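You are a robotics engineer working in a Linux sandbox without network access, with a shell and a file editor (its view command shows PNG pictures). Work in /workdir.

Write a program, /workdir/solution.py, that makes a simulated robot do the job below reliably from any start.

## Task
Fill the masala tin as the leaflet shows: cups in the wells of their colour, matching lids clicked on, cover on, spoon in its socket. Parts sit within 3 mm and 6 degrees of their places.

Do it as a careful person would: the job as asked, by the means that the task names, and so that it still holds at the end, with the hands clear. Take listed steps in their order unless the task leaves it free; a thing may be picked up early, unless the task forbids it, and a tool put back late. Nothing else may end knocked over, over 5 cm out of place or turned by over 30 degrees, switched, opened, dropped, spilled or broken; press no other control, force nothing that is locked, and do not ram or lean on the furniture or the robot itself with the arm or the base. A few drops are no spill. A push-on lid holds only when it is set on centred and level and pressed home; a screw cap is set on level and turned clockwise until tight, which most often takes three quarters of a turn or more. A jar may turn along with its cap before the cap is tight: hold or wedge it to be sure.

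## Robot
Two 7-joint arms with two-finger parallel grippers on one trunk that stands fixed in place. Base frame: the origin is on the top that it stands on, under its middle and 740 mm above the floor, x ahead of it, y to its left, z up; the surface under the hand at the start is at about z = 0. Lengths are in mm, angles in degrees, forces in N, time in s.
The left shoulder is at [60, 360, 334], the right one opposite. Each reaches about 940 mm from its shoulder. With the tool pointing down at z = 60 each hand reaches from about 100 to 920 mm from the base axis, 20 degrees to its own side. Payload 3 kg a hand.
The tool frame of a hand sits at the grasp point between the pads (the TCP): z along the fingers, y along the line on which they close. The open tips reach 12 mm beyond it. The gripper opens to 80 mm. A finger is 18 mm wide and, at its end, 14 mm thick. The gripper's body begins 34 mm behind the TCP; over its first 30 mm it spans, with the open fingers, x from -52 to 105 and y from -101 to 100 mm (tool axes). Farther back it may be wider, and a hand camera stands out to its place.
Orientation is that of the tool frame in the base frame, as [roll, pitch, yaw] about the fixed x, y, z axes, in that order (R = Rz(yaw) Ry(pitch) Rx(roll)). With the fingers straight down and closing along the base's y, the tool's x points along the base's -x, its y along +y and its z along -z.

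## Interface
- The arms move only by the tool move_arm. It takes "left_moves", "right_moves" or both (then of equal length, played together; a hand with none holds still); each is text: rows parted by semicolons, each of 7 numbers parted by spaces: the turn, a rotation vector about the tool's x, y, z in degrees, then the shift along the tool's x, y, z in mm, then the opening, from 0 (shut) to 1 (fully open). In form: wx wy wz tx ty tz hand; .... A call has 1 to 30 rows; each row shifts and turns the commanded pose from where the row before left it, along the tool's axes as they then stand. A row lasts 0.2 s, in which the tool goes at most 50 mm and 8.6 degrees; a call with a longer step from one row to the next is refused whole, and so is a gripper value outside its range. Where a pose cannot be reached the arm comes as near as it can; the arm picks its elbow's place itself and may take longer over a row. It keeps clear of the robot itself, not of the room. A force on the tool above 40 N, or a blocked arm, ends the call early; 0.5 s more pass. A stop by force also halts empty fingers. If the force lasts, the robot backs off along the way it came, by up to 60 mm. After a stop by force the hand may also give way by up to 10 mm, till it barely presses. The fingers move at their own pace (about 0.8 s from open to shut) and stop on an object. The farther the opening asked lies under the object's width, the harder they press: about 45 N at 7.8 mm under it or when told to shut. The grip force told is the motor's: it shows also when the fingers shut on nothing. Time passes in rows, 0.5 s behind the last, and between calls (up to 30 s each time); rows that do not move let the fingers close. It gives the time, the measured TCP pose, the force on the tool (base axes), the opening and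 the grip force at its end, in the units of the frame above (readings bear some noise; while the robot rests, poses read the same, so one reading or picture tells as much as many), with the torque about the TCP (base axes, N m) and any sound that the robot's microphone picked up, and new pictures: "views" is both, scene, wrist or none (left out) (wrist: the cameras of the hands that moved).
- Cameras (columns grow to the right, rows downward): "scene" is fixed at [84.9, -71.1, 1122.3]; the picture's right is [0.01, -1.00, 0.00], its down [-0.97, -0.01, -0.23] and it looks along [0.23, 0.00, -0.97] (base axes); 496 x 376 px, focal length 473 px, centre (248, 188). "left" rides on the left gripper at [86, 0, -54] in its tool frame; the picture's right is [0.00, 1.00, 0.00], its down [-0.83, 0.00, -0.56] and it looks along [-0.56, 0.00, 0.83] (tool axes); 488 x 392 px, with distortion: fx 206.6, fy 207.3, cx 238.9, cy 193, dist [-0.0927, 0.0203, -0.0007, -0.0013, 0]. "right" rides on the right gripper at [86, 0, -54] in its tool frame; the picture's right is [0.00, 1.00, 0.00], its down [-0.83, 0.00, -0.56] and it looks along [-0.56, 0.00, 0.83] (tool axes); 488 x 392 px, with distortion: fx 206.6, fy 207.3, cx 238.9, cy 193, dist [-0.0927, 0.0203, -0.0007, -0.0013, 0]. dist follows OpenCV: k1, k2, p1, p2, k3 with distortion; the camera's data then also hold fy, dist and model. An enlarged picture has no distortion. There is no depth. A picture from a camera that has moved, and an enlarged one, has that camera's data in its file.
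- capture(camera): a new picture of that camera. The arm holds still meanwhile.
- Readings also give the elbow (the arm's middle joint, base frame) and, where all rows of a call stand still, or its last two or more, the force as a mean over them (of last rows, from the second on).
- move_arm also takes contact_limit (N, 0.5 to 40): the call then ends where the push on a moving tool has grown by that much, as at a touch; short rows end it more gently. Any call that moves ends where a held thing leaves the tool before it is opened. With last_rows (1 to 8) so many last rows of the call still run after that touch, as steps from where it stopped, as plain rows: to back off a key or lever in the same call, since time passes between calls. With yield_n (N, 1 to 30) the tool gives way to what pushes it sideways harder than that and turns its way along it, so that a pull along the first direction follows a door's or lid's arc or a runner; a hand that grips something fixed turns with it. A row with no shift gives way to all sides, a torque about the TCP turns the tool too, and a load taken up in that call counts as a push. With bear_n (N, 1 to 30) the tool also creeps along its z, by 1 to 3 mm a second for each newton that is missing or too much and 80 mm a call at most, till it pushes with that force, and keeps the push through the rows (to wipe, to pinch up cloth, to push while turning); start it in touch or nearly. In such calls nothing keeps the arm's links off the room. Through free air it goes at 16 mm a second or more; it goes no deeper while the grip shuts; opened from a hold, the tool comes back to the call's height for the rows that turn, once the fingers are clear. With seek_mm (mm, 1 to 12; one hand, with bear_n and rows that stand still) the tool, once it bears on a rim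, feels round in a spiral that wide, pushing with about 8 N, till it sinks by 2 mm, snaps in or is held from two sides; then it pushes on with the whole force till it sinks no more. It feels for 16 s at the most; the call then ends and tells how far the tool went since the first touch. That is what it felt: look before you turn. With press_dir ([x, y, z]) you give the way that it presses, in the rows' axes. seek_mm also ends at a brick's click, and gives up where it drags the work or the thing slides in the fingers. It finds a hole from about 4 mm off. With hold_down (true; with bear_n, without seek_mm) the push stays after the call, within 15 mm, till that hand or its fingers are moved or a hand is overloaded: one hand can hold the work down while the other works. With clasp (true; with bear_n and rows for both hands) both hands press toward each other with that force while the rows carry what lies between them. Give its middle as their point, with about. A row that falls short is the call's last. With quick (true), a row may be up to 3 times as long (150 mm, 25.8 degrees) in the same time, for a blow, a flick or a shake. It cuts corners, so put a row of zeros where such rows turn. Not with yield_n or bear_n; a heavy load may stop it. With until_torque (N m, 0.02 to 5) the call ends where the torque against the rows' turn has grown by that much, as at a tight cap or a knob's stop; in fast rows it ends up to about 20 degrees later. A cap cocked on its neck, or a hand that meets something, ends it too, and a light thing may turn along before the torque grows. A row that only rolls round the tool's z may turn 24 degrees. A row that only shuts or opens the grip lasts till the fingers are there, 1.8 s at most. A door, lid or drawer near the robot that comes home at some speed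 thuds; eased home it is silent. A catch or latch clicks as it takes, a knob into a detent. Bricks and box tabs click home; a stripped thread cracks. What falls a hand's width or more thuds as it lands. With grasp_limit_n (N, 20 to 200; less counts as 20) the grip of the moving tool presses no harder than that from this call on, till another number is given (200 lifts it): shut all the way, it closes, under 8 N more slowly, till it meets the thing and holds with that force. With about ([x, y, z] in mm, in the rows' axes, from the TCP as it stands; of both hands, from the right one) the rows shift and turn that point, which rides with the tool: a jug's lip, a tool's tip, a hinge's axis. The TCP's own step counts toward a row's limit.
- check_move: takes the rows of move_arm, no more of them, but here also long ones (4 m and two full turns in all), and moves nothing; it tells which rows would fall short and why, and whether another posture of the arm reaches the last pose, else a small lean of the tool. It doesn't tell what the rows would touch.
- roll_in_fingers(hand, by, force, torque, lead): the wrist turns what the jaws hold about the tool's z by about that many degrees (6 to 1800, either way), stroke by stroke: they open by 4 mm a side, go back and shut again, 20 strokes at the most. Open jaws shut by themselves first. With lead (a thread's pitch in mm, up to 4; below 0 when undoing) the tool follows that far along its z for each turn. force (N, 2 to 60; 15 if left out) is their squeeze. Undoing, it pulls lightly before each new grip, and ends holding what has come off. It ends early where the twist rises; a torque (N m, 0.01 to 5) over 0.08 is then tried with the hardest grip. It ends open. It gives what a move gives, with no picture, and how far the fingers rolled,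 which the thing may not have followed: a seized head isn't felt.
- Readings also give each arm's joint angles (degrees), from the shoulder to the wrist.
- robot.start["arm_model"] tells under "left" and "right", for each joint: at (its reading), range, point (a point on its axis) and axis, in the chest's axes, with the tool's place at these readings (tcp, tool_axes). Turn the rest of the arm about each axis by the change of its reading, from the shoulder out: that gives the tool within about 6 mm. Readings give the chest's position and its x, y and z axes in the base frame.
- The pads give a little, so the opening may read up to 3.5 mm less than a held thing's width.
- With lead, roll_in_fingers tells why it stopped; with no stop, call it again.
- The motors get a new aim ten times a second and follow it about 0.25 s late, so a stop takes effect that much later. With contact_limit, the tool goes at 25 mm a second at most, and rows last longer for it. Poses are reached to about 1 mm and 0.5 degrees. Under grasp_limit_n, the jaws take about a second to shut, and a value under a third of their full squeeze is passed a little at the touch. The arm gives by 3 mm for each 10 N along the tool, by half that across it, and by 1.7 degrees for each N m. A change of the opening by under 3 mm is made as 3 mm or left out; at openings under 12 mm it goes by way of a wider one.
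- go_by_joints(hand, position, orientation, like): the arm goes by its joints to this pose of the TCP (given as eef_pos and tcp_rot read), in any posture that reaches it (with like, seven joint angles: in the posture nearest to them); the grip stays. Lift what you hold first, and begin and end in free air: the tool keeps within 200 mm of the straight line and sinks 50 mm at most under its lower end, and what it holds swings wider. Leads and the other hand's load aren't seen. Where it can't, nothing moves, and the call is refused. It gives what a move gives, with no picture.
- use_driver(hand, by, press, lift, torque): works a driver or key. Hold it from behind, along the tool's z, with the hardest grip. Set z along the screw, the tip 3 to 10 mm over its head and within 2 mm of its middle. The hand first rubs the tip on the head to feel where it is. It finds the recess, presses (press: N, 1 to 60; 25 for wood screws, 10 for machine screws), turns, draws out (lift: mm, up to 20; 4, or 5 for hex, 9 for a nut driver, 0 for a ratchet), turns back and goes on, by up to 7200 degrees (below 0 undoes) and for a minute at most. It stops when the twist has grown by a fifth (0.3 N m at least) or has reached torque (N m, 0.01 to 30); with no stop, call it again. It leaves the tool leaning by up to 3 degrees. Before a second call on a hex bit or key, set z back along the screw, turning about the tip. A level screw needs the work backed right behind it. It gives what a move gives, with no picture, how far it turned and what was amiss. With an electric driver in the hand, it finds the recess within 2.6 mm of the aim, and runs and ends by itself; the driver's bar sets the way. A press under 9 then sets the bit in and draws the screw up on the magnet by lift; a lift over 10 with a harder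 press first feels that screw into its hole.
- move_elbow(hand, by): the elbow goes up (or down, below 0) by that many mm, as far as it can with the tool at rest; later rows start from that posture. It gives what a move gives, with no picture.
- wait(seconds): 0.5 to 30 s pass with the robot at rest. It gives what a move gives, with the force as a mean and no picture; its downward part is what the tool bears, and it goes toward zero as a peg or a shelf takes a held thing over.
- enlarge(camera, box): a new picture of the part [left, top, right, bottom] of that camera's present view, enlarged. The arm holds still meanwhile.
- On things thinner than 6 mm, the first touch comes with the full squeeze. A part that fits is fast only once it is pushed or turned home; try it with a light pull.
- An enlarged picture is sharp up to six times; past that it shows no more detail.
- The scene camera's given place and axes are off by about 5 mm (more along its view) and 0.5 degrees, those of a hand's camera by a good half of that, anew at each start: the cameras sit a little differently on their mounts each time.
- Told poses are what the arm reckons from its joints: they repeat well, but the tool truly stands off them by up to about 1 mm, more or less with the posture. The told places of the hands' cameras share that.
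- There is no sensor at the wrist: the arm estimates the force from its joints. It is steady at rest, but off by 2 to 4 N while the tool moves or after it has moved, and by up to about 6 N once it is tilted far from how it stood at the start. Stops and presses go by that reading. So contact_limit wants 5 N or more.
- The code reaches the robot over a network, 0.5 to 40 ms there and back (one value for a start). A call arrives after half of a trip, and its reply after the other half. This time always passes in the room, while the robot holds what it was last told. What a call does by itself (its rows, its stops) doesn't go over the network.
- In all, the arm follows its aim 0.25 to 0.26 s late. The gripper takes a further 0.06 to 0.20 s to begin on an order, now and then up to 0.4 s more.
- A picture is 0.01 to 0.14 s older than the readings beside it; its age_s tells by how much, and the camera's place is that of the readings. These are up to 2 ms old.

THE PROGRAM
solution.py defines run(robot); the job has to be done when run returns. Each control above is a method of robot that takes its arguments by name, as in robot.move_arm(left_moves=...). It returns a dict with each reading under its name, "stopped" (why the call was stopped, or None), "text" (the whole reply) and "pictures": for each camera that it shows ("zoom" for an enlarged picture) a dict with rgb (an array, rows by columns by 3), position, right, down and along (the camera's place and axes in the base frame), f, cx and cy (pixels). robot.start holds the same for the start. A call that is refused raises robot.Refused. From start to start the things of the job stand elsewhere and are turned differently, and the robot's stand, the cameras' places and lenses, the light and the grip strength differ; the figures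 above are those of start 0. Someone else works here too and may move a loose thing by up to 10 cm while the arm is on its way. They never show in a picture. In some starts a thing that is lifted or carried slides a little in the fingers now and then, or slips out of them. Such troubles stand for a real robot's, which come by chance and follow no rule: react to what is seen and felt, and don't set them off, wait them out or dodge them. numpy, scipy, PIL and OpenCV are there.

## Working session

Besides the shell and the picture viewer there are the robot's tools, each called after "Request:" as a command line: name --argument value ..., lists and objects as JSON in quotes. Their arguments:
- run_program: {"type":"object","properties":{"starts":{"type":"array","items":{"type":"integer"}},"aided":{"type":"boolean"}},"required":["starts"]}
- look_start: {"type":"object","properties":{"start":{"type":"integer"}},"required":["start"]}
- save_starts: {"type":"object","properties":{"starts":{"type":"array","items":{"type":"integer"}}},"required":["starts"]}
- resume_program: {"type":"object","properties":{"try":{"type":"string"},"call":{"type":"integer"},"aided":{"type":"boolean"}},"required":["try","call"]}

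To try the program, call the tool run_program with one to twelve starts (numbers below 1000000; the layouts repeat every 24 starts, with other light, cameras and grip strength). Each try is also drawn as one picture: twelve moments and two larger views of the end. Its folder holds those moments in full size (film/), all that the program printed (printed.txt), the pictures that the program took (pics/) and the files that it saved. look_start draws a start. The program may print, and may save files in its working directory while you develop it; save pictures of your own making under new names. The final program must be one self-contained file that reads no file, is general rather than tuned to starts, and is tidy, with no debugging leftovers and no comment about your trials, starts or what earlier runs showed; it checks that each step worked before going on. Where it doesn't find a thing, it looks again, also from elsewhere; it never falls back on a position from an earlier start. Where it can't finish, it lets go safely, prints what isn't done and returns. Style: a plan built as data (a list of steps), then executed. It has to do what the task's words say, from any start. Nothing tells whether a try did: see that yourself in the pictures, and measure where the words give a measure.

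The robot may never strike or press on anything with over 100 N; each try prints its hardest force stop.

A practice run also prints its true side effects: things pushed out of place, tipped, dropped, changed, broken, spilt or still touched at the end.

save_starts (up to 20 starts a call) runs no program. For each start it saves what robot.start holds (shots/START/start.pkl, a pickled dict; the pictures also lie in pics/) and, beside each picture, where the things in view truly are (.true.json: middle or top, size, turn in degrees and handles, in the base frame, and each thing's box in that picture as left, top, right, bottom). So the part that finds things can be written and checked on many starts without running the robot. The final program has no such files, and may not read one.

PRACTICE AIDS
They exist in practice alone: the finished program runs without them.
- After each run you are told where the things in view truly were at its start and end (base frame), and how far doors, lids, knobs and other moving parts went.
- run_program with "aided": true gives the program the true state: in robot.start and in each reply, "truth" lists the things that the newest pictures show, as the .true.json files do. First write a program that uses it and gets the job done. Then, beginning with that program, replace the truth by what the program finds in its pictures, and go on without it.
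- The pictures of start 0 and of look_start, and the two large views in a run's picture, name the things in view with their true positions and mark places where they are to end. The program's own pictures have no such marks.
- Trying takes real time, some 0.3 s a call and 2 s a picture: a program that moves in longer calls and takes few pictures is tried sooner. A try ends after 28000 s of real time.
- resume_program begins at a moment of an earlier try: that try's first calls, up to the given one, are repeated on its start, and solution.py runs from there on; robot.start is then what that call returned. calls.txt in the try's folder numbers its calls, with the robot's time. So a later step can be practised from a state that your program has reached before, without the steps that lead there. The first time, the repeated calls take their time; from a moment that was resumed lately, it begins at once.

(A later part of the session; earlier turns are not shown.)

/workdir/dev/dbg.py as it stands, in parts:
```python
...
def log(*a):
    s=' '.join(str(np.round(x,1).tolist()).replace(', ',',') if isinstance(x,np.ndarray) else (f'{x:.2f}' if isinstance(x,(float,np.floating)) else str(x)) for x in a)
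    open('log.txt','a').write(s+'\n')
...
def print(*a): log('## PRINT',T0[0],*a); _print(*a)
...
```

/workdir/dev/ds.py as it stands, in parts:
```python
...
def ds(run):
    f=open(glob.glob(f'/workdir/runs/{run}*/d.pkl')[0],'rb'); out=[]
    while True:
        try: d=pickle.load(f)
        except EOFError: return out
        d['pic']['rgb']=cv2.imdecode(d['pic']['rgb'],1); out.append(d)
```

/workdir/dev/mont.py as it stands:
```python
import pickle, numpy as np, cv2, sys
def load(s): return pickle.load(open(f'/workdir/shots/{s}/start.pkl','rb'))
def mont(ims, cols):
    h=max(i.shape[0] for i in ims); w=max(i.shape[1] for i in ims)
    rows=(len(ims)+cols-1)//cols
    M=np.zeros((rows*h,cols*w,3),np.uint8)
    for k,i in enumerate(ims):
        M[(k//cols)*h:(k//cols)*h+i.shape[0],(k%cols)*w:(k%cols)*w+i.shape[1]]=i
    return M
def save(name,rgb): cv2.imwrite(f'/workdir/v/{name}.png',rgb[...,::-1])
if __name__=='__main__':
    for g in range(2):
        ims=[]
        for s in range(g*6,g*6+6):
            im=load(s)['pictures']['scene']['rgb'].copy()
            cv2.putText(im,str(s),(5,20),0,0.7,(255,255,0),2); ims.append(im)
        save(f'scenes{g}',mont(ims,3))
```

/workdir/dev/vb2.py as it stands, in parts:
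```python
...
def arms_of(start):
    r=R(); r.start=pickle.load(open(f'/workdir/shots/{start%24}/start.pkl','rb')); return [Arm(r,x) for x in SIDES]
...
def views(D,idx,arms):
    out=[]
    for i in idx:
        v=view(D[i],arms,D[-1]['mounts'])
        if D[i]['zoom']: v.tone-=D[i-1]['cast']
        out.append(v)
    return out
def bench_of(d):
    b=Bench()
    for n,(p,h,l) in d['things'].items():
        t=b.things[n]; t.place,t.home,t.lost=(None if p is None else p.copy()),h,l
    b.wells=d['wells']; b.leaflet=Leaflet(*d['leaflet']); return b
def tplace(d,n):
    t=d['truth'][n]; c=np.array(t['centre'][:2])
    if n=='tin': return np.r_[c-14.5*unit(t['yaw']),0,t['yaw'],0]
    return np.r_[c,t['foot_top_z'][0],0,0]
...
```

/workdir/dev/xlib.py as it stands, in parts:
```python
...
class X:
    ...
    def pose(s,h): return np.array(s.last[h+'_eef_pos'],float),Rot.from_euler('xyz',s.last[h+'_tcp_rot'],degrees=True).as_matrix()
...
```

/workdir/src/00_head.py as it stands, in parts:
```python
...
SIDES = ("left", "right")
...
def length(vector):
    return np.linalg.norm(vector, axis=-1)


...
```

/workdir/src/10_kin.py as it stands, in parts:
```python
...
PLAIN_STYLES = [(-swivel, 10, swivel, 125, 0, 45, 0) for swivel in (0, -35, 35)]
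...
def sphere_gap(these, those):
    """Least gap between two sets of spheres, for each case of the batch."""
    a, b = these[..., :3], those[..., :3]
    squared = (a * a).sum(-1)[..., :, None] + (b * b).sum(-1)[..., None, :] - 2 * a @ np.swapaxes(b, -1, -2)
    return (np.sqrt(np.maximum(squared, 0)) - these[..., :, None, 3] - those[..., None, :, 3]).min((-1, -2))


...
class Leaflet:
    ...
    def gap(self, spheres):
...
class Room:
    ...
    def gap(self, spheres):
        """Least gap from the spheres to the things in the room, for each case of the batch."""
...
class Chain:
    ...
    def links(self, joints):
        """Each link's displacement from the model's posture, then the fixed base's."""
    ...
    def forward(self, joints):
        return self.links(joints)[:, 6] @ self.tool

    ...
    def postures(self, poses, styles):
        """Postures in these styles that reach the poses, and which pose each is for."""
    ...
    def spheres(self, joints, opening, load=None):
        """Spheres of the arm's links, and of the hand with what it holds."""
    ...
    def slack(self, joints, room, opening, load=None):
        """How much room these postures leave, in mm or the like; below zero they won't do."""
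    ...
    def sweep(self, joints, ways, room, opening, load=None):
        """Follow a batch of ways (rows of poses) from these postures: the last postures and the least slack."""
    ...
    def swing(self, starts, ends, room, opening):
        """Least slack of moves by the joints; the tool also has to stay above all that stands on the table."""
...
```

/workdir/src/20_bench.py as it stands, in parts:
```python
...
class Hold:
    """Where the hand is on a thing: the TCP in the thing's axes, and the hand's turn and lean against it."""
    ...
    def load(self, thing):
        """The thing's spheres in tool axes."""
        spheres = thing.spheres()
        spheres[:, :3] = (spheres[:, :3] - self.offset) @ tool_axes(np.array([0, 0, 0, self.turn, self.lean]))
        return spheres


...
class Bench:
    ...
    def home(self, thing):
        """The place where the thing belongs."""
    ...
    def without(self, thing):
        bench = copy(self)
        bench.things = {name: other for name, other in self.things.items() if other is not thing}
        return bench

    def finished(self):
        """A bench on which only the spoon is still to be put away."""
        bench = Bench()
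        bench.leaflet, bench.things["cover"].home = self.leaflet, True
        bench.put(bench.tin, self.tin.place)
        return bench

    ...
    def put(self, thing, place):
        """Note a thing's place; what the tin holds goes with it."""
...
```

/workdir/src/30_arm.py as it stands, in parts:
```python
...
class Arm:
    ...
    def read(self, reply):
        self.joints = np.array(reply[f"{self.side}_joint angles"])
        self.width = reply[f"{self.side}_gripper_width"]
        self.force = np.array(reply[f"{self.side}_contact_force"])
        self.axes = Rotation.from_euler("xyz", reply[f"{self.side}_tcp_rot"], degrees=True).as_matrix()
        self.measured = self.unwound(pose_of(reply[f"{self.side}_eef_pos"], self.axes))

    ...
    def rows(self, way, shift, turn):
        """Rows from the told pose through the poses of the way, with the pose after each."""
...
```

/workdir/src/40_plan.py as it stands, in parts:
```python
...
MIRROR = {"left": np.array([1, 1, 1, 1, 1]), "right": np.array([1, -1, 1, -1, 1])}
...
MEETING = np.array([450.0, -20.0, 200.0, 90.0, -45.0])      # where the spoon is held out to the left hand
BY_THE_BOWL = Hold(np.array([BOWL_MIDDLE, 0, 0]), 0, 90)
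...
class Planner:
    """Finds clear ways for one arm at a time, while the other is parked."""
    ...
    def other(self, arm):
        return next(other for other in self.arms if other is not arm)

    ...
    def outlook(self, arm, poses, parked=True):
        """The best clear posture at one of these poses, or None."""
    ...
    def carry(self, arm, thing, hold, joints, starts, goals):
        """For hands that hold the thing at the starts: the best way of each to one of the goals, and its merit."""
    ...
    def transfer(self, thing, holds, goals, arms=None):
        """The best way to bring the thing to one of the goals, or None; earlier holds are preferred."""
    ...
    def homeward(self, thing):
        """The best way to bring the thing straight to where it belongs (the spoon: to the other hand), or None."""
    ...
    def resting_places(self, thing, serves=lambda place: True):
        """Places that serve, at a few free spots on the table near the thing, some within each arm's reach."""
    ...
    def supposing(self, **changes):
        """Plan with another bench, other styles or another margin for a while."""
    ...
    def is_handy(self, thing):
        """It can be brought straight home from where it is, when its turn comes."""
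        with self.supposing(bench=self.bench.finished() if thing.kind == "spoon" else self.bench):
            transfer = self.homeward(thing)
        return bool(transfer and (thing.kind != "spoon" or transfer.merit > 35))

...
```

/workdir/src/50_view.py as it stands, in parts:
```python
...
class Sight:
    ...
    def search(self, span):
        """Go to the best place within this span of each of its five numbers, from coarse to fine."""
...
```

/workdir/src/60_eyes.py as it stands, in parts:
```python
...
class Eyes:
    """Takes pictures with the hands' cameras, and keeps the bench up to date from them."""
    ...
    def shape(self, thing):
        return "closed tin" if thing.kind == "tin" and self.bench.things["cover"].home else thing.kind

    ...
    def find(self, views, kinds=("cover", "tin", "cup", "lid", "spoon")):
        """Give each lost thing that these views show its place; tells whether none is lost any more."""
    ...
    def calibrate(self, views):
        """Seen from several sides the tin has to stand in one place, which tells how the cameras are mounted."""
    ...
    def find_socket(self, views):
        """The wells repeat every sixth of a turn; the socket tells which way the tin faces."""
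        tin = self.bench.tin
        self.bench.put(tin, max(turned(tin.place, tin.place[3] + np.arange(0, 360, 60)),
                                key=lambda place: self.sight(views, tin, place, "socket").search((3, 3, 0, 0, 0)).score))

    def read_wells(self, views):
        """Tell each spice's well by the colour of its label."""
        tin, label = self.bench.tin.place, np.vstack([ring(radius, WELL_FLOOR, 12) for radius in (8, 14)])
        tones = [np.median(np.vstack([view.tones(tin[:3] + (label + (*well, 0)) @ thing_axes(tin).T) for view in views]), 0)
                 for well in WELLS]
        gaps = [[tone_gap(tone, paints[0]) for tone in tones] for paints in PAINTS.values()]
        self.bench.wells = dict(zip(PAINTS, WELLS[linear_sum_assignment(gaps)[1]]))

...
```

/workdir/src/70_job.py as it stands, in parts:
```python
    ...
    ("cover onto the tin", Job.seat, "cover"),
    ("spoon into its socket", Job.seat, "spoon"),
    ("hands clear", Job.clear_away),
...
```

```bash
cd /workdir; cat dev/ds.py; head -c 600 runs/025_start32/calls.txt; grep -c . runs/025_start32/calls.txt
```

```text
import pickle,cv2,numpy as np,glob
from mont import mont,save
def ds(run):
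    f=open(glob.glob(f'/workdir/runs/{run}*/d.pkl')[0],'rb'); out=[]
    while True:
        try: d=pickle.load(f)
        except EOFError: return out
        d['pic']['rgb']=cv2.imdecode(d['pic']['rgb'],1); out.append(d)
1 0.9 s move_arm
2 2.0 s move_arm
3 3.7 s go_by_joints
4 5.8 s go_by_joints
5 5.8 s capture
6 8.1 s go_by_joints
7 8.1 s capture
8 10.8 s go_by_joints
9 10.8 s capture
10 12.5 s go_by_joints
11 14.8 s go_by_joints
12 14.8 s capture
13 16.3 s go_by_joints
14 16.3 s capture
15 18.2 s go_by_joints
16 18.3 s capture
17 25.5 s go_by_joints
18 27.9 s go_by_joints
19 30.2 s go_by_joints
20 30.2 s capture
21 36.9 s go_by_joints
22 36.9 s capture
23 39.2 s go_by_joints
24 39.2 s capture
25 42.1 s go_by_joints
26 42.1 s capture
27 44.4 s go_by_joints
28 46.1 s go_by_joints
29 48.3 s go_by_joints
30 48.3486
```

```bash
cd /workdir/dev; cat > /tmp/t.py <<'E'
from vb2 import *
D=ds('025_start28'); d=D[102]; arms=arms_of(28); b=bench_of(d); P=Planner(arms,b)
for a,j in zip(arms,d['joints']): a.joints=j
L=arms[0]; t=b.things['cumin lid']; t.place=np.array([409.5,-3.9,0,270,0])
way=np.array([d['pose'],[126.4,-221,24.9,270,-30.4],[127,-220.3,101.4,270,-30.3],[410.2,2.7,100.2,270,-30.2],[409.6,2.9,104.5,270,-30.1]])
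q,s=L.chain.sweep(L.joints,way[None],P.room(L,t),20); L.joints=q[0]; L.opening=22; print(d['joints'],q,s)
room=P.room(L,parked=False)
print(L.chain.slack(q,room,22), L.chain.swing(q[0],P.stops[L],room,22))
def detail(ch,j,room,op):
    arm,hand=ch.spheres(j[None],op); own=arm[:,np.isin(ch.part,('base','upper'))]; limbs=arm[:,ch.part!='base']; outer=np.concatenate([arm[:,ch.part=='wrist'],hand],1)
    return np.array([sphere_gap(outer,own),sphere_gap(np.concatenate([limbs,hand],1),room.robot),room.gap(hand),room.gap(limbs)]).ravel(), ch.forward(j[None])[0,:3,3]
for s in np.linspace(0,1,11): print(detail(L.chain,q[0]+s*(P.parked[L]-q[0]),room,22))
E
PYTHONPATH=. python3 /tmp/t.py
```

```text
Traceback (most recent call last):
  File "/tmp/t.py", line 1, in <module>
    from vb2 import *
  File "/workdir/dev/vb2.py", line 2, in <module>
    exec(''.join(open(f).read() for f in sorted(glob.glob('/workdir/src/[0-7]*.py'))))
    ~~~~^^^^^^^^^^^^^^^^^^^^^^^^^^^^^^^^^^^^^^^^^^^^^^^^^^^^^^^^^^^^^^^^^^^^^^^^^^^^^^
  File "<string>", line 16, in <module>
ModuleNotFoundError: No module named 'cv2'
```

```bash
cd /workdir/dev; cat > /tmp/t2.py <<'E'
from vb2 import *
D=ds('025_start32'); arms=arms_of(32); b=bench_of(D[30]); P=Planner(arms,b)
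L,Rr=arms; ch=L.chain
print(P.parked[Rr], D[48]['joints'])
oa,oh=Rr.chain.spheres(P.parked[Rr][None],80); names=list(Rr.chain.part)+['hand']*oh.shape[1]; O=np.hstack([oa,oh])[0]
for p in [[283.7,-376.3,164.8,234.7,0.7],[282.4,-395.1,115.9,154.8,0.2],[275.0,-396.0,108.3,149.8,-0.2],[283.2,-395.6,117.3,300.8,-0.1],[280.9,-381.3,156.4,381.4,-0.8]]:
  for j in ch.postures(np.array([p]),PLAIN_STYLES)[0]:
    a,h=ch.spheres(j[None],36); M=np.hstack([a,h])[0]; mn=list(ch.part)+['hand']*h.shape[1]
    G=length(M[:,None,:3]-O[None,:,:3])-M[:,None,3]-O[None,:,3]
    o=np.argsort(G.ravel())[:40]; seen={}
    for k in o:
        i,jj=divmod(k,len(O)); seen.setdefault((mn[i],names[jj]),(int(G[i,jj]),int(i),int(jj)))
    print(p[:4],j.round(),seen)
E
PYTHONPATH=. python3 /tmp/t2.py; grep -h -B1 'meet the other arm' ../runs/025_start33/log.txt | cut -c1-250; grep -n -m3 -B14 'refused' ../runs/025_start32/log.txt | cut -c1-170 | tail -22
```

```text
238-    in hand [0.76, 0.65] [-0.8,-0.4,1.1,0.0,0.6] err [-0.3 -0.5  0.9] tilt 0
239-    confirm tin True 0.72 0.00 by [0.0,0.4,0.0,0.2] err [-0.  -0.1  0. ] tilt 0
240-      l move 252.10 [278.6,-188.4,58.9,361.2,-0.5] F [0.3,-0.6,0.5] w 49.30  
241-      l move 253.60 [277.4,-189.2,50.7,361.1,-0.5] F [-0.5,0.4,0.2] w 49.30  
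242-      l move 255.50 [277.0,-189.2,35.5,361.1,-0.4] F [-0.8,2.2,4.9] w 49.30 {'contact_limit': 8.0} 
243-#  lower True dz 0.79 dxy [-0.7,-0.0] snap False
244-      l move 256.80 [276.9,-189.0,35.4,361.1,-0.5] F [0.1,0.0,-0.5] w 58.20  
245-      l move 258.10 [278.1,-188.3,106.4,361.2,-0.5] F [-0.2,-0.8,0.9] w 58.20  
246-      pic 55
247-#   is_home mustard cup True 0.73 [0.6,-0.0] err [ 0.8 -0.5  0. ] tilt 0
248-# STEP fennel lid onto its cup 258.10
249-#  take fennel lid left [255.7,-409.6,0.0,0.0,0.0] lean 0.00 turn 0.00 h 210.00 merit 20.60 to [313.9,-248.3,64.0,211.6,0.0]
250-      l move 259.60 [278.0,-188.4,106.0,361.1,-0.5] F [-0.2,-0.9,0.9] w 36.20  
251-      l go_b 261.40 [379.8,-39.8,300.5,359.9,-0.3] F [0.4,0.1,0.7] w 36.20  
252:   refused go_by_joints ed: it found no way there; nothing moved [255.7,-409.6,104.0]
253-      l go_b 263.80 [320.1,-315.9,217.8,263.5,1.4] F [0.1,0.6,1.7] w 36.20  
254:   refused go_by_joints ed: it found no way there; nothing moved [255.7,-409.6,104.0]
255:   refused go_by_joints ed: it found no way there; nothing moved [284.2,-374.9,166.0]Traceback (most recent call last):
  File "/tmp/t2.py", line 1, in <module>
    from vb2 import *
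  File "/workdir/dev/vb2.py", line 2, in <module>
    exec(''.join(open(f).read() for f in sorted(glob.glob('/workdir/src/[0-7]*.py'))))
    ~~~~^^^^^^^^^^^^^^^^^^^^^^^^^^^^^^^^^^^^^^^^^^^^^^^^^^^^^^^^^^^^^^^^^^^^^^^^^^^^^^
  File "<string>", line 16, in <module>
ModuleNotFoundError: No module named 'cv2'
```

```bash
cd /workdir/dev; cat > /workdir/dev/py <<'E'
#!/bin/bash
cd /workdir/dev; PYTHONPATH=/workdir/dev:$PYTHONPATH exec python3 "$@"
E
chmod +x py; ./py /tmp/t.py; ./py /tmp/t2.py
```

```text
[array([ 76.9,  34.1,   3. , 136.3, -11.1, -20.5,   0.3]), array([-25.6, -37.7,  -0.6, 113.7,  -0.2, 104. ,  -1.1])] [[-27.6  39.5  54.9 143.  -57.7   3.2 -15.3]] [12.]
[25.] [-35.5 -35.5 -35.5 -35.5 -35.5 -35.5 -25.6 -25.6 -25.6 -25.6 -25.6 -25.6 -25.6 -25.6 -25.6 -25.6 -25.6 -25.7 -25.7 -25.7  -9.9 -25.7 -25.7]
(array([215.9, 313.9,  68.6, 167.4]), array([409.6,   2.9, 104.4]))
(array([224.8, 342.2,  90.4, 178.5]), array([479.1,  83.1,  88.5]))
(array([226. , 333.8, 123.1, 169.4]), array([535.7, 172.5, 102.2]))
(array([226.9, 324.9, 166.5, 198.2]), array([573.4, 261.8, 141.6]))
(array([227.4, 315.3, 193.2, 228.4]), array([589.5, 343.3, 200. ]))
(array([227.6, 305.6, 210.1, 224.5]), array([583.9, 411.2, 270. ]))
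(array([227.6, 293.6, 228.5, 234.2]), array([559.2, 462.2, 344.2]))
(array([227.4, 268. , 189.7, 235.9]), array([519. , 495.2, 417.2]))
(array([227. , 241.4, 168.5, 215.4]), array([467.3, 511. , 485.3]))
(array([226.5, 213.8, 162.9, 201.2]), array([407.1, 511.6, 546.6]))
(array([225.8, 189.2, 170. , 192.8]), array([340., 500., 600.]))
[-26.5 -37.7  -0.  113.7   0.  103.9  -1.6] [array([-25.4, -38. ,  -0.6, 114. ,  -0.4, 103.6,  -0.9]), array([ 45.1,   0. ,  -3. , 166.1,  -0.4,  13.9, -92.1])]
[283.7, -376.3, 164.8, 234.7] [ 73.  52.  -0.  63.  -1.  65. -52.] {(np.str_('wrist'), np.str_('base')): (53, 22, 11), ('hand', np.str_('base')): (58, 40, 11)}
[283.7, -376.3, 164.8, 234.7] [ 90.  56. -28.  62.  24.  68. -62.] {(np.str_('wrist'), np.str_('base')): (38, 22, 11), ('hand', np.str_('base')): (58, 40, 11)}
[283.7, -376.3, 164.8, 234.7] [ 57.  56.  27.  62. -25.  68. -42.] {('hand', np.str_('base')): (58, 40, 11), (np.str_('wrist'), np.str_('base')): (68, 22, 11)}
[282.4, -395.1, 115.9, 154.8] [  74.   61.   -0.   54.   -0.   64. -132.] {(np.str_('wrist'), np.str_('base')): (48, 22, 11), ('hand', np.str_('base')): (96, 42, 2), (np.str_('elbow'), np.str_('base')): (122, 18, 11)}
[282.4, -395.1, 115.9, 154.8] [  87.   64.  -26.   54.   25.   67. -140.] {(np.str_('wrist'), np.str_('base')): (35, 22, 11), (np.str_('elbow'), np.str_('base')): (91, 18, 11), ('hand', np.str_('base')): (96, 42, 2)}
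[282.4, -395.1, 115.9, 154.8] [  60.   64.   25.   54.  -25.   67. -123.] {(np.str_('wrist'), np.str_('base')): (61, 22, 11), ('hand', np.str_('base')): (96, 42, 2)}
[275.0, -396.0, 108.3, 149.8] [  74.   62.    0.   55.    0.   64. -136.] {(np.str_('wrist'), np.str_('base')): (43, 22, 11), ('hand', np.str_('base')): (89, 42, 2), (np.str_('elbow'), np.str_('base')): (117, 18, 11)}
[275.0, -396.0, 108.3, 149.8] [  87.   65.  -25.   54.   25.   66. -145.] {(np.str_('wrist'), np.str_('base')): (31, 22, 11), (np.str_('elbow'), np.str_('base')): (87, 18, 11), ('hand', np.str_('base')): (89, 42, 2)}
[275.0, -396.0, 108.3, 149.8] [  61.   65.   25.   54.  -25.   66. -127.] {(np.str_('wrist'), np.str_('base')): (56, 22, 11), ('hand', np.str_('base')): (89, 42, 2)}
[283.2, -395.6, 117.3, 300.8] [74. 61. -0. 54. -0. 65. 14.] {(np.str_('wrist'), np.str_('base')): (49, 22, 11), ('hand', np.str_('base')): (78, 26, 2)}
[283.2, -395.6, 117.3, 300.8] [ 87.  64. -26.  53.  25.  67.   6.] {(np.str_('wrist'), np.str_('base')): (37, 22, 11), ('hand', np.str_('base')): (78, 26, 2), (np.str_('elbow'), np.str_('base')): (91, 18, 11)}
[283.2, -395.6, 117.3, 300.8] [ 60.  64.  26.  53. -25.  67.  23.] {(np.str_('wrist'), np.str_('base')): (62, 22, 11), ('hand', np.str_('base')): (78, 26, 2)}
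[280.9, -381.3, 156.4, 381.4] [74. 54. -0. 62. -1. 65. 95.] {(np.str_('wrist'), np.str_('base')): (47, 22, 11), ('hand', np.str_('base')): (57, 44, 3)}
[280.9, -381.3, 156.4, 381.4] [ 90.  57. -27.  61.  24.  67.  85.] {(np.str_('wrist'), np.str_('base')): (33, 22, 11), ('hand', np.str_('base')): (57, 44, 3), (np.str_('elbow'), np.str_('base')): (115, 18, 11)}
[280.9, -381.3, 156.4, 381.4] [ 58.  57.  27.  61. -25.  67. 105.] {('hand', np.str_('base')): (57, 44, 3), (np.str_('wrist'), np.str_('base')): (62, 22, 11)}
```

```bash
cd /workdir/dev; cat > /tmp/t2.py <<'E'
from vb2 import *
import os
arms=arms_of(32); rows=[]
for r in sorted(glob.glob('/workdir/runs/02[05]_*')):
    f=open(r+'/d.pkl','rb')
    while True:
        try: d=pickle.load(f)
        except EOFError: break
        i=SIDES.index(d['side']); A,B=arms[i],arms[1-i]
        oa,oh=B.chain.spheres(d['joints'][1-i][None],80); O=np.hstack([oa,oh])[0]
        a,h=A.chain.spheres(d['joints'][i][None],d['width']); M=np.hstack([a,h])[0]; mn=list(A.chain.part)+['hand']*h.shape[1]
        G=length(M[:,None,:3]-O[None,:,:3])-M[:,None,3]-O[None,:,3]
        G=G[:,:len(B.chain.part)]
        k,j=np.unravel_index(G.argmin(),G.shape)
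        if G.min()<75 and not d['zoom']: rows.append((int(G.min()),r[-11:],d['side'],str(mn[k]),int(k),int(j),d['pose'].round().tolist(),d['joints'][1-i][:2].round().tolist()))
for x in sorted(rows)[:25]: print(*x)
for A in arms: print(np.column_stack([A.chain.centres[8:24,:3],A.chain.radii[8:24]]).round()[:4], A.chain.at)
B=arms[1]; print(B.chain.spheres(np.array([[-26.5,-37.7,0,113.7,0,103.9,-1.6]]),80)[0][0,9:15].round())
E
./py /tmp/t2.py
```

```text
32 025_start35 right wrist 21 9 [275.0, 294.0, 108.0, 495.0, 0.0] [-25.0, -38.0]
33 020_start24 right wrist 23 9 [60.0, 132.0, 104.0, 30.0, 15.0] [-29.0, -44.0]
36 020_start25 right wrist 21 9 [313.0, 334.0, 104.0, 480.0, 0.0] [-29.0, -44.0]
38 020_start25 left wrist 23 11 [236.0, -291.0, 103.0, 165.0, -0.0] [-30.0, -44.0]
39 020_start27 right wrist 21 9 [305.0, 404.0, 106.0, 120.0, -15.0] [-30.0, -44.0]
45 025_start26 left hand 26 2 [236.0, -220.0, 99.0, 307.0, 0.0] [-26.0, -38.0]
46 025_start32 right wrist 23 9 [201.0, 197.0, 54.0, 840.0, 0.0] [-26.0, -38.0]
47 025_start32 right wrist 23 9 [199.0, 197.0, 104.0, 840.0, 0.0] [-26.0, -38.0]
48 020_start27 right wrist 21 9 [286.0, 332.0, 106.0, 240.0, 15.0] [-30.0, -44.0]
48 025_start26 left hand 26 2 [236.0, -217.0, 104.0, 307.0, 0.0] [-26.0, -38.0]
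50 020_start27 right wrist 24 9 [172.0, 230.0, 104.0, 105.0, -15.0] [-30.0, -44.0]
50 020_start31 right wrist 21 9 [241.0, 291.0, 106.0, 480.0, -15.0] [-29.0, -44.0]
51 020_start25 right hand 44 3 [66.0, 176.0, 106.0, 315.0, 15.0] [-29.0, -44.0]
51 025_start35 right wrist 21 9 [279.0, 293.0, 62.0, 495.0, -1.0] [-25.0, -38.0]
53 025_start34 right wrist 23 9 [226.0, 219.0, 54.0, 135.0, 0.0] [-26.0, -38.0]
53 025_start34 right wrist 23 9 [226.0, 220.0, 104.0, 135.0, 0.0] [-26.0, -38.0]
54 020_start25 left wrist 24 11 [99.0, -144.0, 104.0, 225.0, 0.0] [-30.0, -44.0]
54 020_start31 right wrist 20 9 [361.0, 360.0, 108.0, 465.0, -0.0] [-29.0, -44.0]
54 025_start32 left hand 34 1 [119.0, -178.0, 54.0, 120.0, 15.0] [-26.0, -38.0]
54 025_start33 left wrist 23 11 [165.0, -160.0, 62.0, 240.0, -0.0] [-26.0, -38.0]
56 020_start28 right wrist 21 9 [328.0, 265.0, 104.0, 465.0, 0.0] [-29.0, -43.0]
56 020_start30 right wrist 24 9 [173.0, 224.0, 104.0, 105.0, -15.0] [-29.0, -44.0]
56 025_start33 left wrist 24 11 [168.0, -160.0, 108.0, 240.0, 0.0] [-26.0, -38.0]
57 025_start33 left hand 26 1 [96.0, -165.0, 53.0, 390.0, 15.0] [-26.0, -38.0]
58 020_start31 left wrist 23 11 [257.0, -290.0, 102.0, 210.0, 0.0] [-29.0, -44.0]
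[[ 10. 405.   5.  52.]
 [ 32. 309. 334.  68.]
 [ 60. 360. 334.  68.]
 [ 88. 411. 334.  68.]] [28.6 23.1  5.1 96.2 -2.3 60.9 34.4]
[[  10. -315.    5.   52.]
 [  37. -413.  334.   68.]
 [  60. -360.  334.   68.]
 [  83. -307.  334.   68.]] [-23.2 -19.2   1.  149.1   0.3  50.  -22.6]
[[  34. -412.  334.   68.]
 [  60. -360.  334.   68.]
 [  86. -308.  334.   68.]
 [   8. -334.  409.   62.]
 [ -35. -313.  472.   62.]
 [ -78. -291.  534.   62.]]
```

```bash
cd /workdir/dev; cat > /tmp/t2.py <<'E'
from vb2 import *
import re
arms=arms_of(32); rows=[]
def skel(A,j):
    ch=A.chain; m=ch.links(j[None])[0]; h=lambda i,p:(m[i]@np.r_[p,1])[:3]
    P=[np.r_[ch.base,0],ch.points[1],h(3,ch.points[3]),h(5,ch.points[4]),h(6,ch.points[6]),ch.forward(j[None])[0,:3,3]]
    return np.array([np.linspace(a,b,20) for a,b in zip(P,P[1:])])
N=['base','upper','fore','wrist','hand']
def dist(A,ja,B,jb):
    return length(skel(A,ja)[:,None,:,None]-skel(B,jb)[None,:,None,:]).min((2,3))
best=np.full((5,5),999.)
for r in sorted(glob.glob('/workdir/runs/02[05]_*')):
    f=open(r+'/d.pkl','rb')
    while True:
        try: d=pickle.load(f)
        except EOFError: break
        i=SIDES.index(d['side']); A,B=arms[i],arms[1-i]
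        if 'spoon into' in d['tag']: continue
        best=np.minimum(best,dist(A,d['joints'][i],B,d['joints'][1-i]))
print(best.round())
for r in sorted(glob.glob('/workdir/runs/0*')):
  try: T=open(r+'/log.txt').read().split('\n')
  except: continue
  for l in T:
    if 'meet the other arm' in l and l.startswith('      '):
        i=int(l.split()[0]=='r'); p=np.array(eval(re.search(r'\[.*?\]',l).group())); A,B=arms[i],arms[1-i]
        jb=np.array([-26.5,-37.7,0,113.7,0,103.9,-1.6]) if '025' in r else np.array([-29.5,-44,0,113.7,0,103.9,-1.6])
        js=A.chain.postures(p[None],PLAIN_STYLES)[0]
        if len(js): print(r[-11:],p.round(),dist(A,js[0],B,jb)[2:,:2].ravel().round())
E
./py /tmp/t2.py
```

```text
[[720. 697. 713. 911. 927.]
 [431. 424. 465. 593. 611.]
 [223. 235. 381. 324. 268.]
 [190. 227. 381. 324. 262.]
 [169. 231. 447. 356. 267.]]
020_start32 [ 276. -348.  135.  247.    0.] [212. 212. 209. 210. 216. 237.]
020_start32 [ 271. -364.  127.  234.   -0.] [203. 203. 202. 203. 211. 237.]
020_start32 [ 272. -321.  130.  183.   -0.] [224. 224. 215. 220. 216. 240.]
020_start32 [ 280. -384.  159.  256.    0.] [207. 207. 205. 205. 222. 234.]
020_start32 [ 280. -384.  159.  256.    0.] [207. 207. 206. 206. 222. 234.]
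020_start32 [ 280. -384.  159.  256.    0.] [207. 207. 206. 206. 222. 234.]
020_start32 [ 280. -384.  159.  256.    0.] [207. 207. 206. 206. 222. 234.]
020_start32 [ 280. -384.  159.  256.    0.] [207. 207. 206. 206. 222. 234.]
025_start32 [ 284. -376.  165.  235.    1.] [212. 212. 209. 209. 224. 234.]
025_start32 [ 280. -379.  155.  230.    1.] [207. 207. 205. 205. 221. 234.]
025_start32 [ 282. -395.  116.  155.    0.] [203. 204. 203. 204. 225. 254.]
025_start32 [ 275. -396.  108.  150.   -0.] [198. 198. 198. 198. 218. 252.]
025_start32 [ 283. -396.  117.  301.   -0.] [204. 204. 204. 204. 226. 254.]
025_start32 [ 281. -381.  156.  381.   -1.] [206. 206. 204. 204. 221. 234.]
```

```bash
cd /workdir/dev; cat > /tmp/t.py <<'E'
from vb2 import *
D=ds('025_start31'); d=D[-1]; arms=arms_of(31); b=bench_of(d); P=Planner(arms,b)
print(len(D)); os=__import__('os'); print(os.popen("grep -e '^#  find' -e '^#  wells' /workdir/runs/025_start31/log.txt | cut -c1-600").read())
for a,j in zip(arms,d['joints']): a.joints=j
E_=Eyes(arms,b); V=views(D,list(range(6))+list(range(6,len(D),2)),arms)
for t in b.things.values():
    if t.place is None and t.name in d['truth']: b.put(t,tplace(d,t.name))
sp=b.things['spoon']; b.put(sp,np.array([530,-72.5,6,-90,0.])); print(b.leaflet)
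with P.supposing(bench=b.finished()): tr=P.homeward(sp); print(tr and (tr.merit,tr.arm.side,tr.heading))
with P.supposing(bench=b.without(sp)):
    g=P.resting_places(sp,lambda p:(print(p[:4],end=' '),P.is_handy(replace(sp,place=p)))[1]); print(g)
    with P.supposing(bench=b.finished()):
        for p in ([410,300,6,0,0],[410,300,6,-135,0],[500,100,6,-135,0]):
            tr=P.homeward(replace(sp,place=np.array(p,float))); print(p,tr and (tr.merit,tr.arm.side,tr.heading))
E
./py /tmp/t.py | cut -c1-900
```

```text
14
#  find False 5s ['tin:[-0.4 -3.5  0. ]', 'cover:[ 1.1 -4.8  0. ]', 'spoon:LOST', 'masala cup:LOST', 'fennel cup:LOST', 'chilli cup:LOST', 'turmeric cup:LOST', 'coriander cup:LOST', 'cumin cup:LOST', 'mustard cup:LOST', 'masala lid:LOST', 'fennel lid:LOST', 'chilli lid:LOST', 'turmeric lid:LOST', 'coriander lid:LOST', 'cumin lid:LOST', 'mustard lid:LOST']
#  wells [264.2,-92.7,0.0,183.9,0.0] [264.5,-92.0,0.0,-176.0,0.0] {'masala': 0, 'fennel': -30, 'chilli': 30, 'turmeric': 90, 'coriander': 150, 'cumin': -150, 'mustard': -90} Leaflet(foot=array([614., -46.]), along=np.float64(90.0), half=218.0)
#  find True 9s ['cover:[ 0.3 -2.2  0. ]', 'spoon:[ 2.7 -0.5  0. ] tilt 90.0 yaw', 'masala cup:[0.6 2.  0. ]', 'fennel cup:[ 0.5 -3.   0. ]', 'chilli cup:[ 2.4 -0.8  0. ]', 'turmeric cup:[-3.  -2.4  0. ]', 'coriander cup:[-0.1  0.9  0. ]', 'cumin cup:[-1.2 -0.7  0. ]', 'mustard cup:[0.1 1.7 0. ]', 'masala lid:[ 0.6 -1.5  0. ]', 'fennel lid:[-1.2 -2.6  0. ]', 'chilli lid:[-0.7 -1.   0. ]', 'turmeric lid:[ 0.2 -1.6  0. ]', 'coriander lid:', 'cumin lid:[-0.2 -0.7  0. ]', 'mustard lid:[ 0.  -0.9  0. ]']

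Leaflet(foot=array([614., -46.]), along=np.float64(90.0), half=218.0)
(np.float64(47.31039716889339), 'left', np.float64(-90.0))
[530. -76.   6. 270.] [470.  14.   6. 135.] [470.  14.   6. 315.] [ 530. -166.    6.   90.] [ 530. -166.    6.  270.] [ 470. -226.    6.    0.] [[ 530.  -76.    6.  270.    0.]
 [ 470.   14.    6.  135.    0.]
 [ 470.   14.    6.  315.    0.]
 [ 530. -166.    6.   90.    0.]
 [ 530. -166.    6.  270.    0.]
 [ 470. -226.    6.    0.    0.]]
[410, 300, 6, 0, 0] (np.float64(48.18798094020927), 'right', np.float64(0.0))
[410, 300, 6, -135, 0] (np.float64(48.18798094020927), 'right', np.float64(-135.0))
[500, 100, 6, -135, 0] (np.float64(48.18798094020927), 'right', np.float64(-135.0))
```

```bash
cd /workdir/dev; cat > /tmp/t.py <<'E'
from vb2 import *
D=ds('025_start31'); d=D[-1]; arms=arms_of(31); b=bench_of(d); P=Planner(arms,b)
for a,j in zip(arms,d['joints']): a.joints=j
E_=Eyes(arms,b); V=views(D,list(range(len(D))),arms)
E_.calibrate(V[6:]); E_.find_socket(V[6:]); E_.read_wells(V[6:]); b.things['cover'].lost=True; print(E_.find(V[:6]+V[6::2]))
sp=b.things['spoon']; print(sp.place,b.tin.place)
with P.supposing(bench=b.finished()):
    tr=P.homeward(sp); print(tr and (tr.merit,tr.arm.side,tr.heading))
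    for taker in arms:
        meeting = MEETING * MIRROR[taker.side]; home=P.bench.home(sp)
        tr=P.transfer(sp,[Hold(np.array([0,0,8.]))],meeting[None],[P.other(taker)]); pose = BY_THE_BOWL.hand(meeting)
        print(taker.side,tr and tr.merit,P.carry(taker, sp, BY_THE_BOWL, P.outlook(taker, pose[None])[None], pose[None], home[None])[1],BY_THE_BOWL.hand(home))
        q=taker.chain.postures(BY_THE_BOWL.hand(home)[None],PLAIN_STYLES)[0]; print(q.round(),taker.chain.slack(q,P.room(taker,sp),21))
E
./py /tmp/t.py | cut -c1-900; grep -A3 'spoon into' ../runs/020_start31/log.txt | head -8 | cut -c1-200;  grep -B3 -A3 -m2 'PRINT' ../runs/020_start31/log.txt | cut -c1-200
```

```text
True
[532.1 -73.    6.  272.6   0. ] [264.2 -92.7   0.  183.9   0. ]
(np.float64(34.56082956048364), 'right', np.float64(312.6463101930466))
left 41.566157754826165 [4.6] [ 132.6 -101.7   94.   183.9    0. ]
[[  81.   13.    0.  144.   -0.   23.  -95.]
 [ 112.   15.  -28.  143.   18.   24. -108.]
 [  50.   16.   28.  143.  -18.   24.  -82.]] [25. 25. 25.]
right 53.933842245173835 [-inf] [ 132.6 -101.7   94.   183.9    0. ]
[] []
# STEP spoon into its socket 614.90
#  take spoon right [530.5,-72.6,6.0,272.6,0.0] lean 0.00 turn 0.00 h 312.60 merit 41.56 to [450.0,-25.7,205.7,450.0,-45.0]
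      r move 616.40 [260.2,-89.0,123.1,408.9,-0.4] F [0.5,-0.7,-0.4] w 46.00  ['stops so far: 2, the hardest at 70 N']
      r go_b 619.10 [530.4,-72.5,104.2,312.8,0.1] F [-0.9,0.0,1.3] w 46.00  ['stops so far: 2, the hardest at 70 N']
--
## PRINT 647.60 spoon into its socket: no clear way for the right arm
      l move 649.40 [471.1,26.4,95.5,450.1,59.8] F [-1.2,-0.6,0.4] w 21.10  ['stops so far: 2, the hardest at 70 N']
      l move 650.40 [470.2,26.2,66.4,450.1,59.7] F [-0.9,-0.7,-0.5] w 21.10  ['stops so far: 2, the hardest at 70 N']
      r move 643.00 [449.7,-25.2,204.8,450.0,-45.0] F [2.3,-0.7,0.4] w 46.40  ['stops so far: 2, the hardest at 70 N']
      r move 644.90 [449.3,-117.9,297.5,449.8,-45.0] F [3.2,0.9,-0.1] w 46.40  ['stops so far: 2, the hardest at 70 N']
#  elbow [-119.8,21.6,142.9,150.0,48.3,38.6,-103.5]
## PRINT 647.60 spoon into its socket: no clear way for the right arm
      l move 649.40 [471.1,26.4,95.5,450.1,59.8] F [-1.2,-0.6,0.4] w 21.10  ['stops so far: 2, the hardest at 70 N']
      l move 650.40 [470.2,26.2,66.4,450.1,59.7] F [-0.9,-0.7,-0.5] w 21.10  ['stops so far: 2, the hardest at 70 N']
      l move 652.50 [470.8,26.6,45.5,450.0,59.7] F [-0.5,-0.5,0.9] w 21.10 {'contact_limit': 6} ['stops so far: 2, the hardest at 70 N']
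## PRINT 652.50 spoon into its socket: the spoon didn't come to rest on the table
      l move 654.10 [410.7,86.1,95.7,449.9,59.7] F [-0.9,-1.8,-0.7] w 21.10  ['stops so far: 2, the hardest at 70 N']
      l move 655.10 [410.8,86.8,66.8,450.1,59.7] F [0.5,-0.4,1.4] w 21.10  ['stops so far: 2, the hardest at 70 N']
      l move 657.20 [410.5,87.2,45.8,450.1,59.7] F [-0.4,-2.1,1.6] w 21.10 {'contact_limit': 6} ['stops so far: 2, the hardest at 70 N']
```

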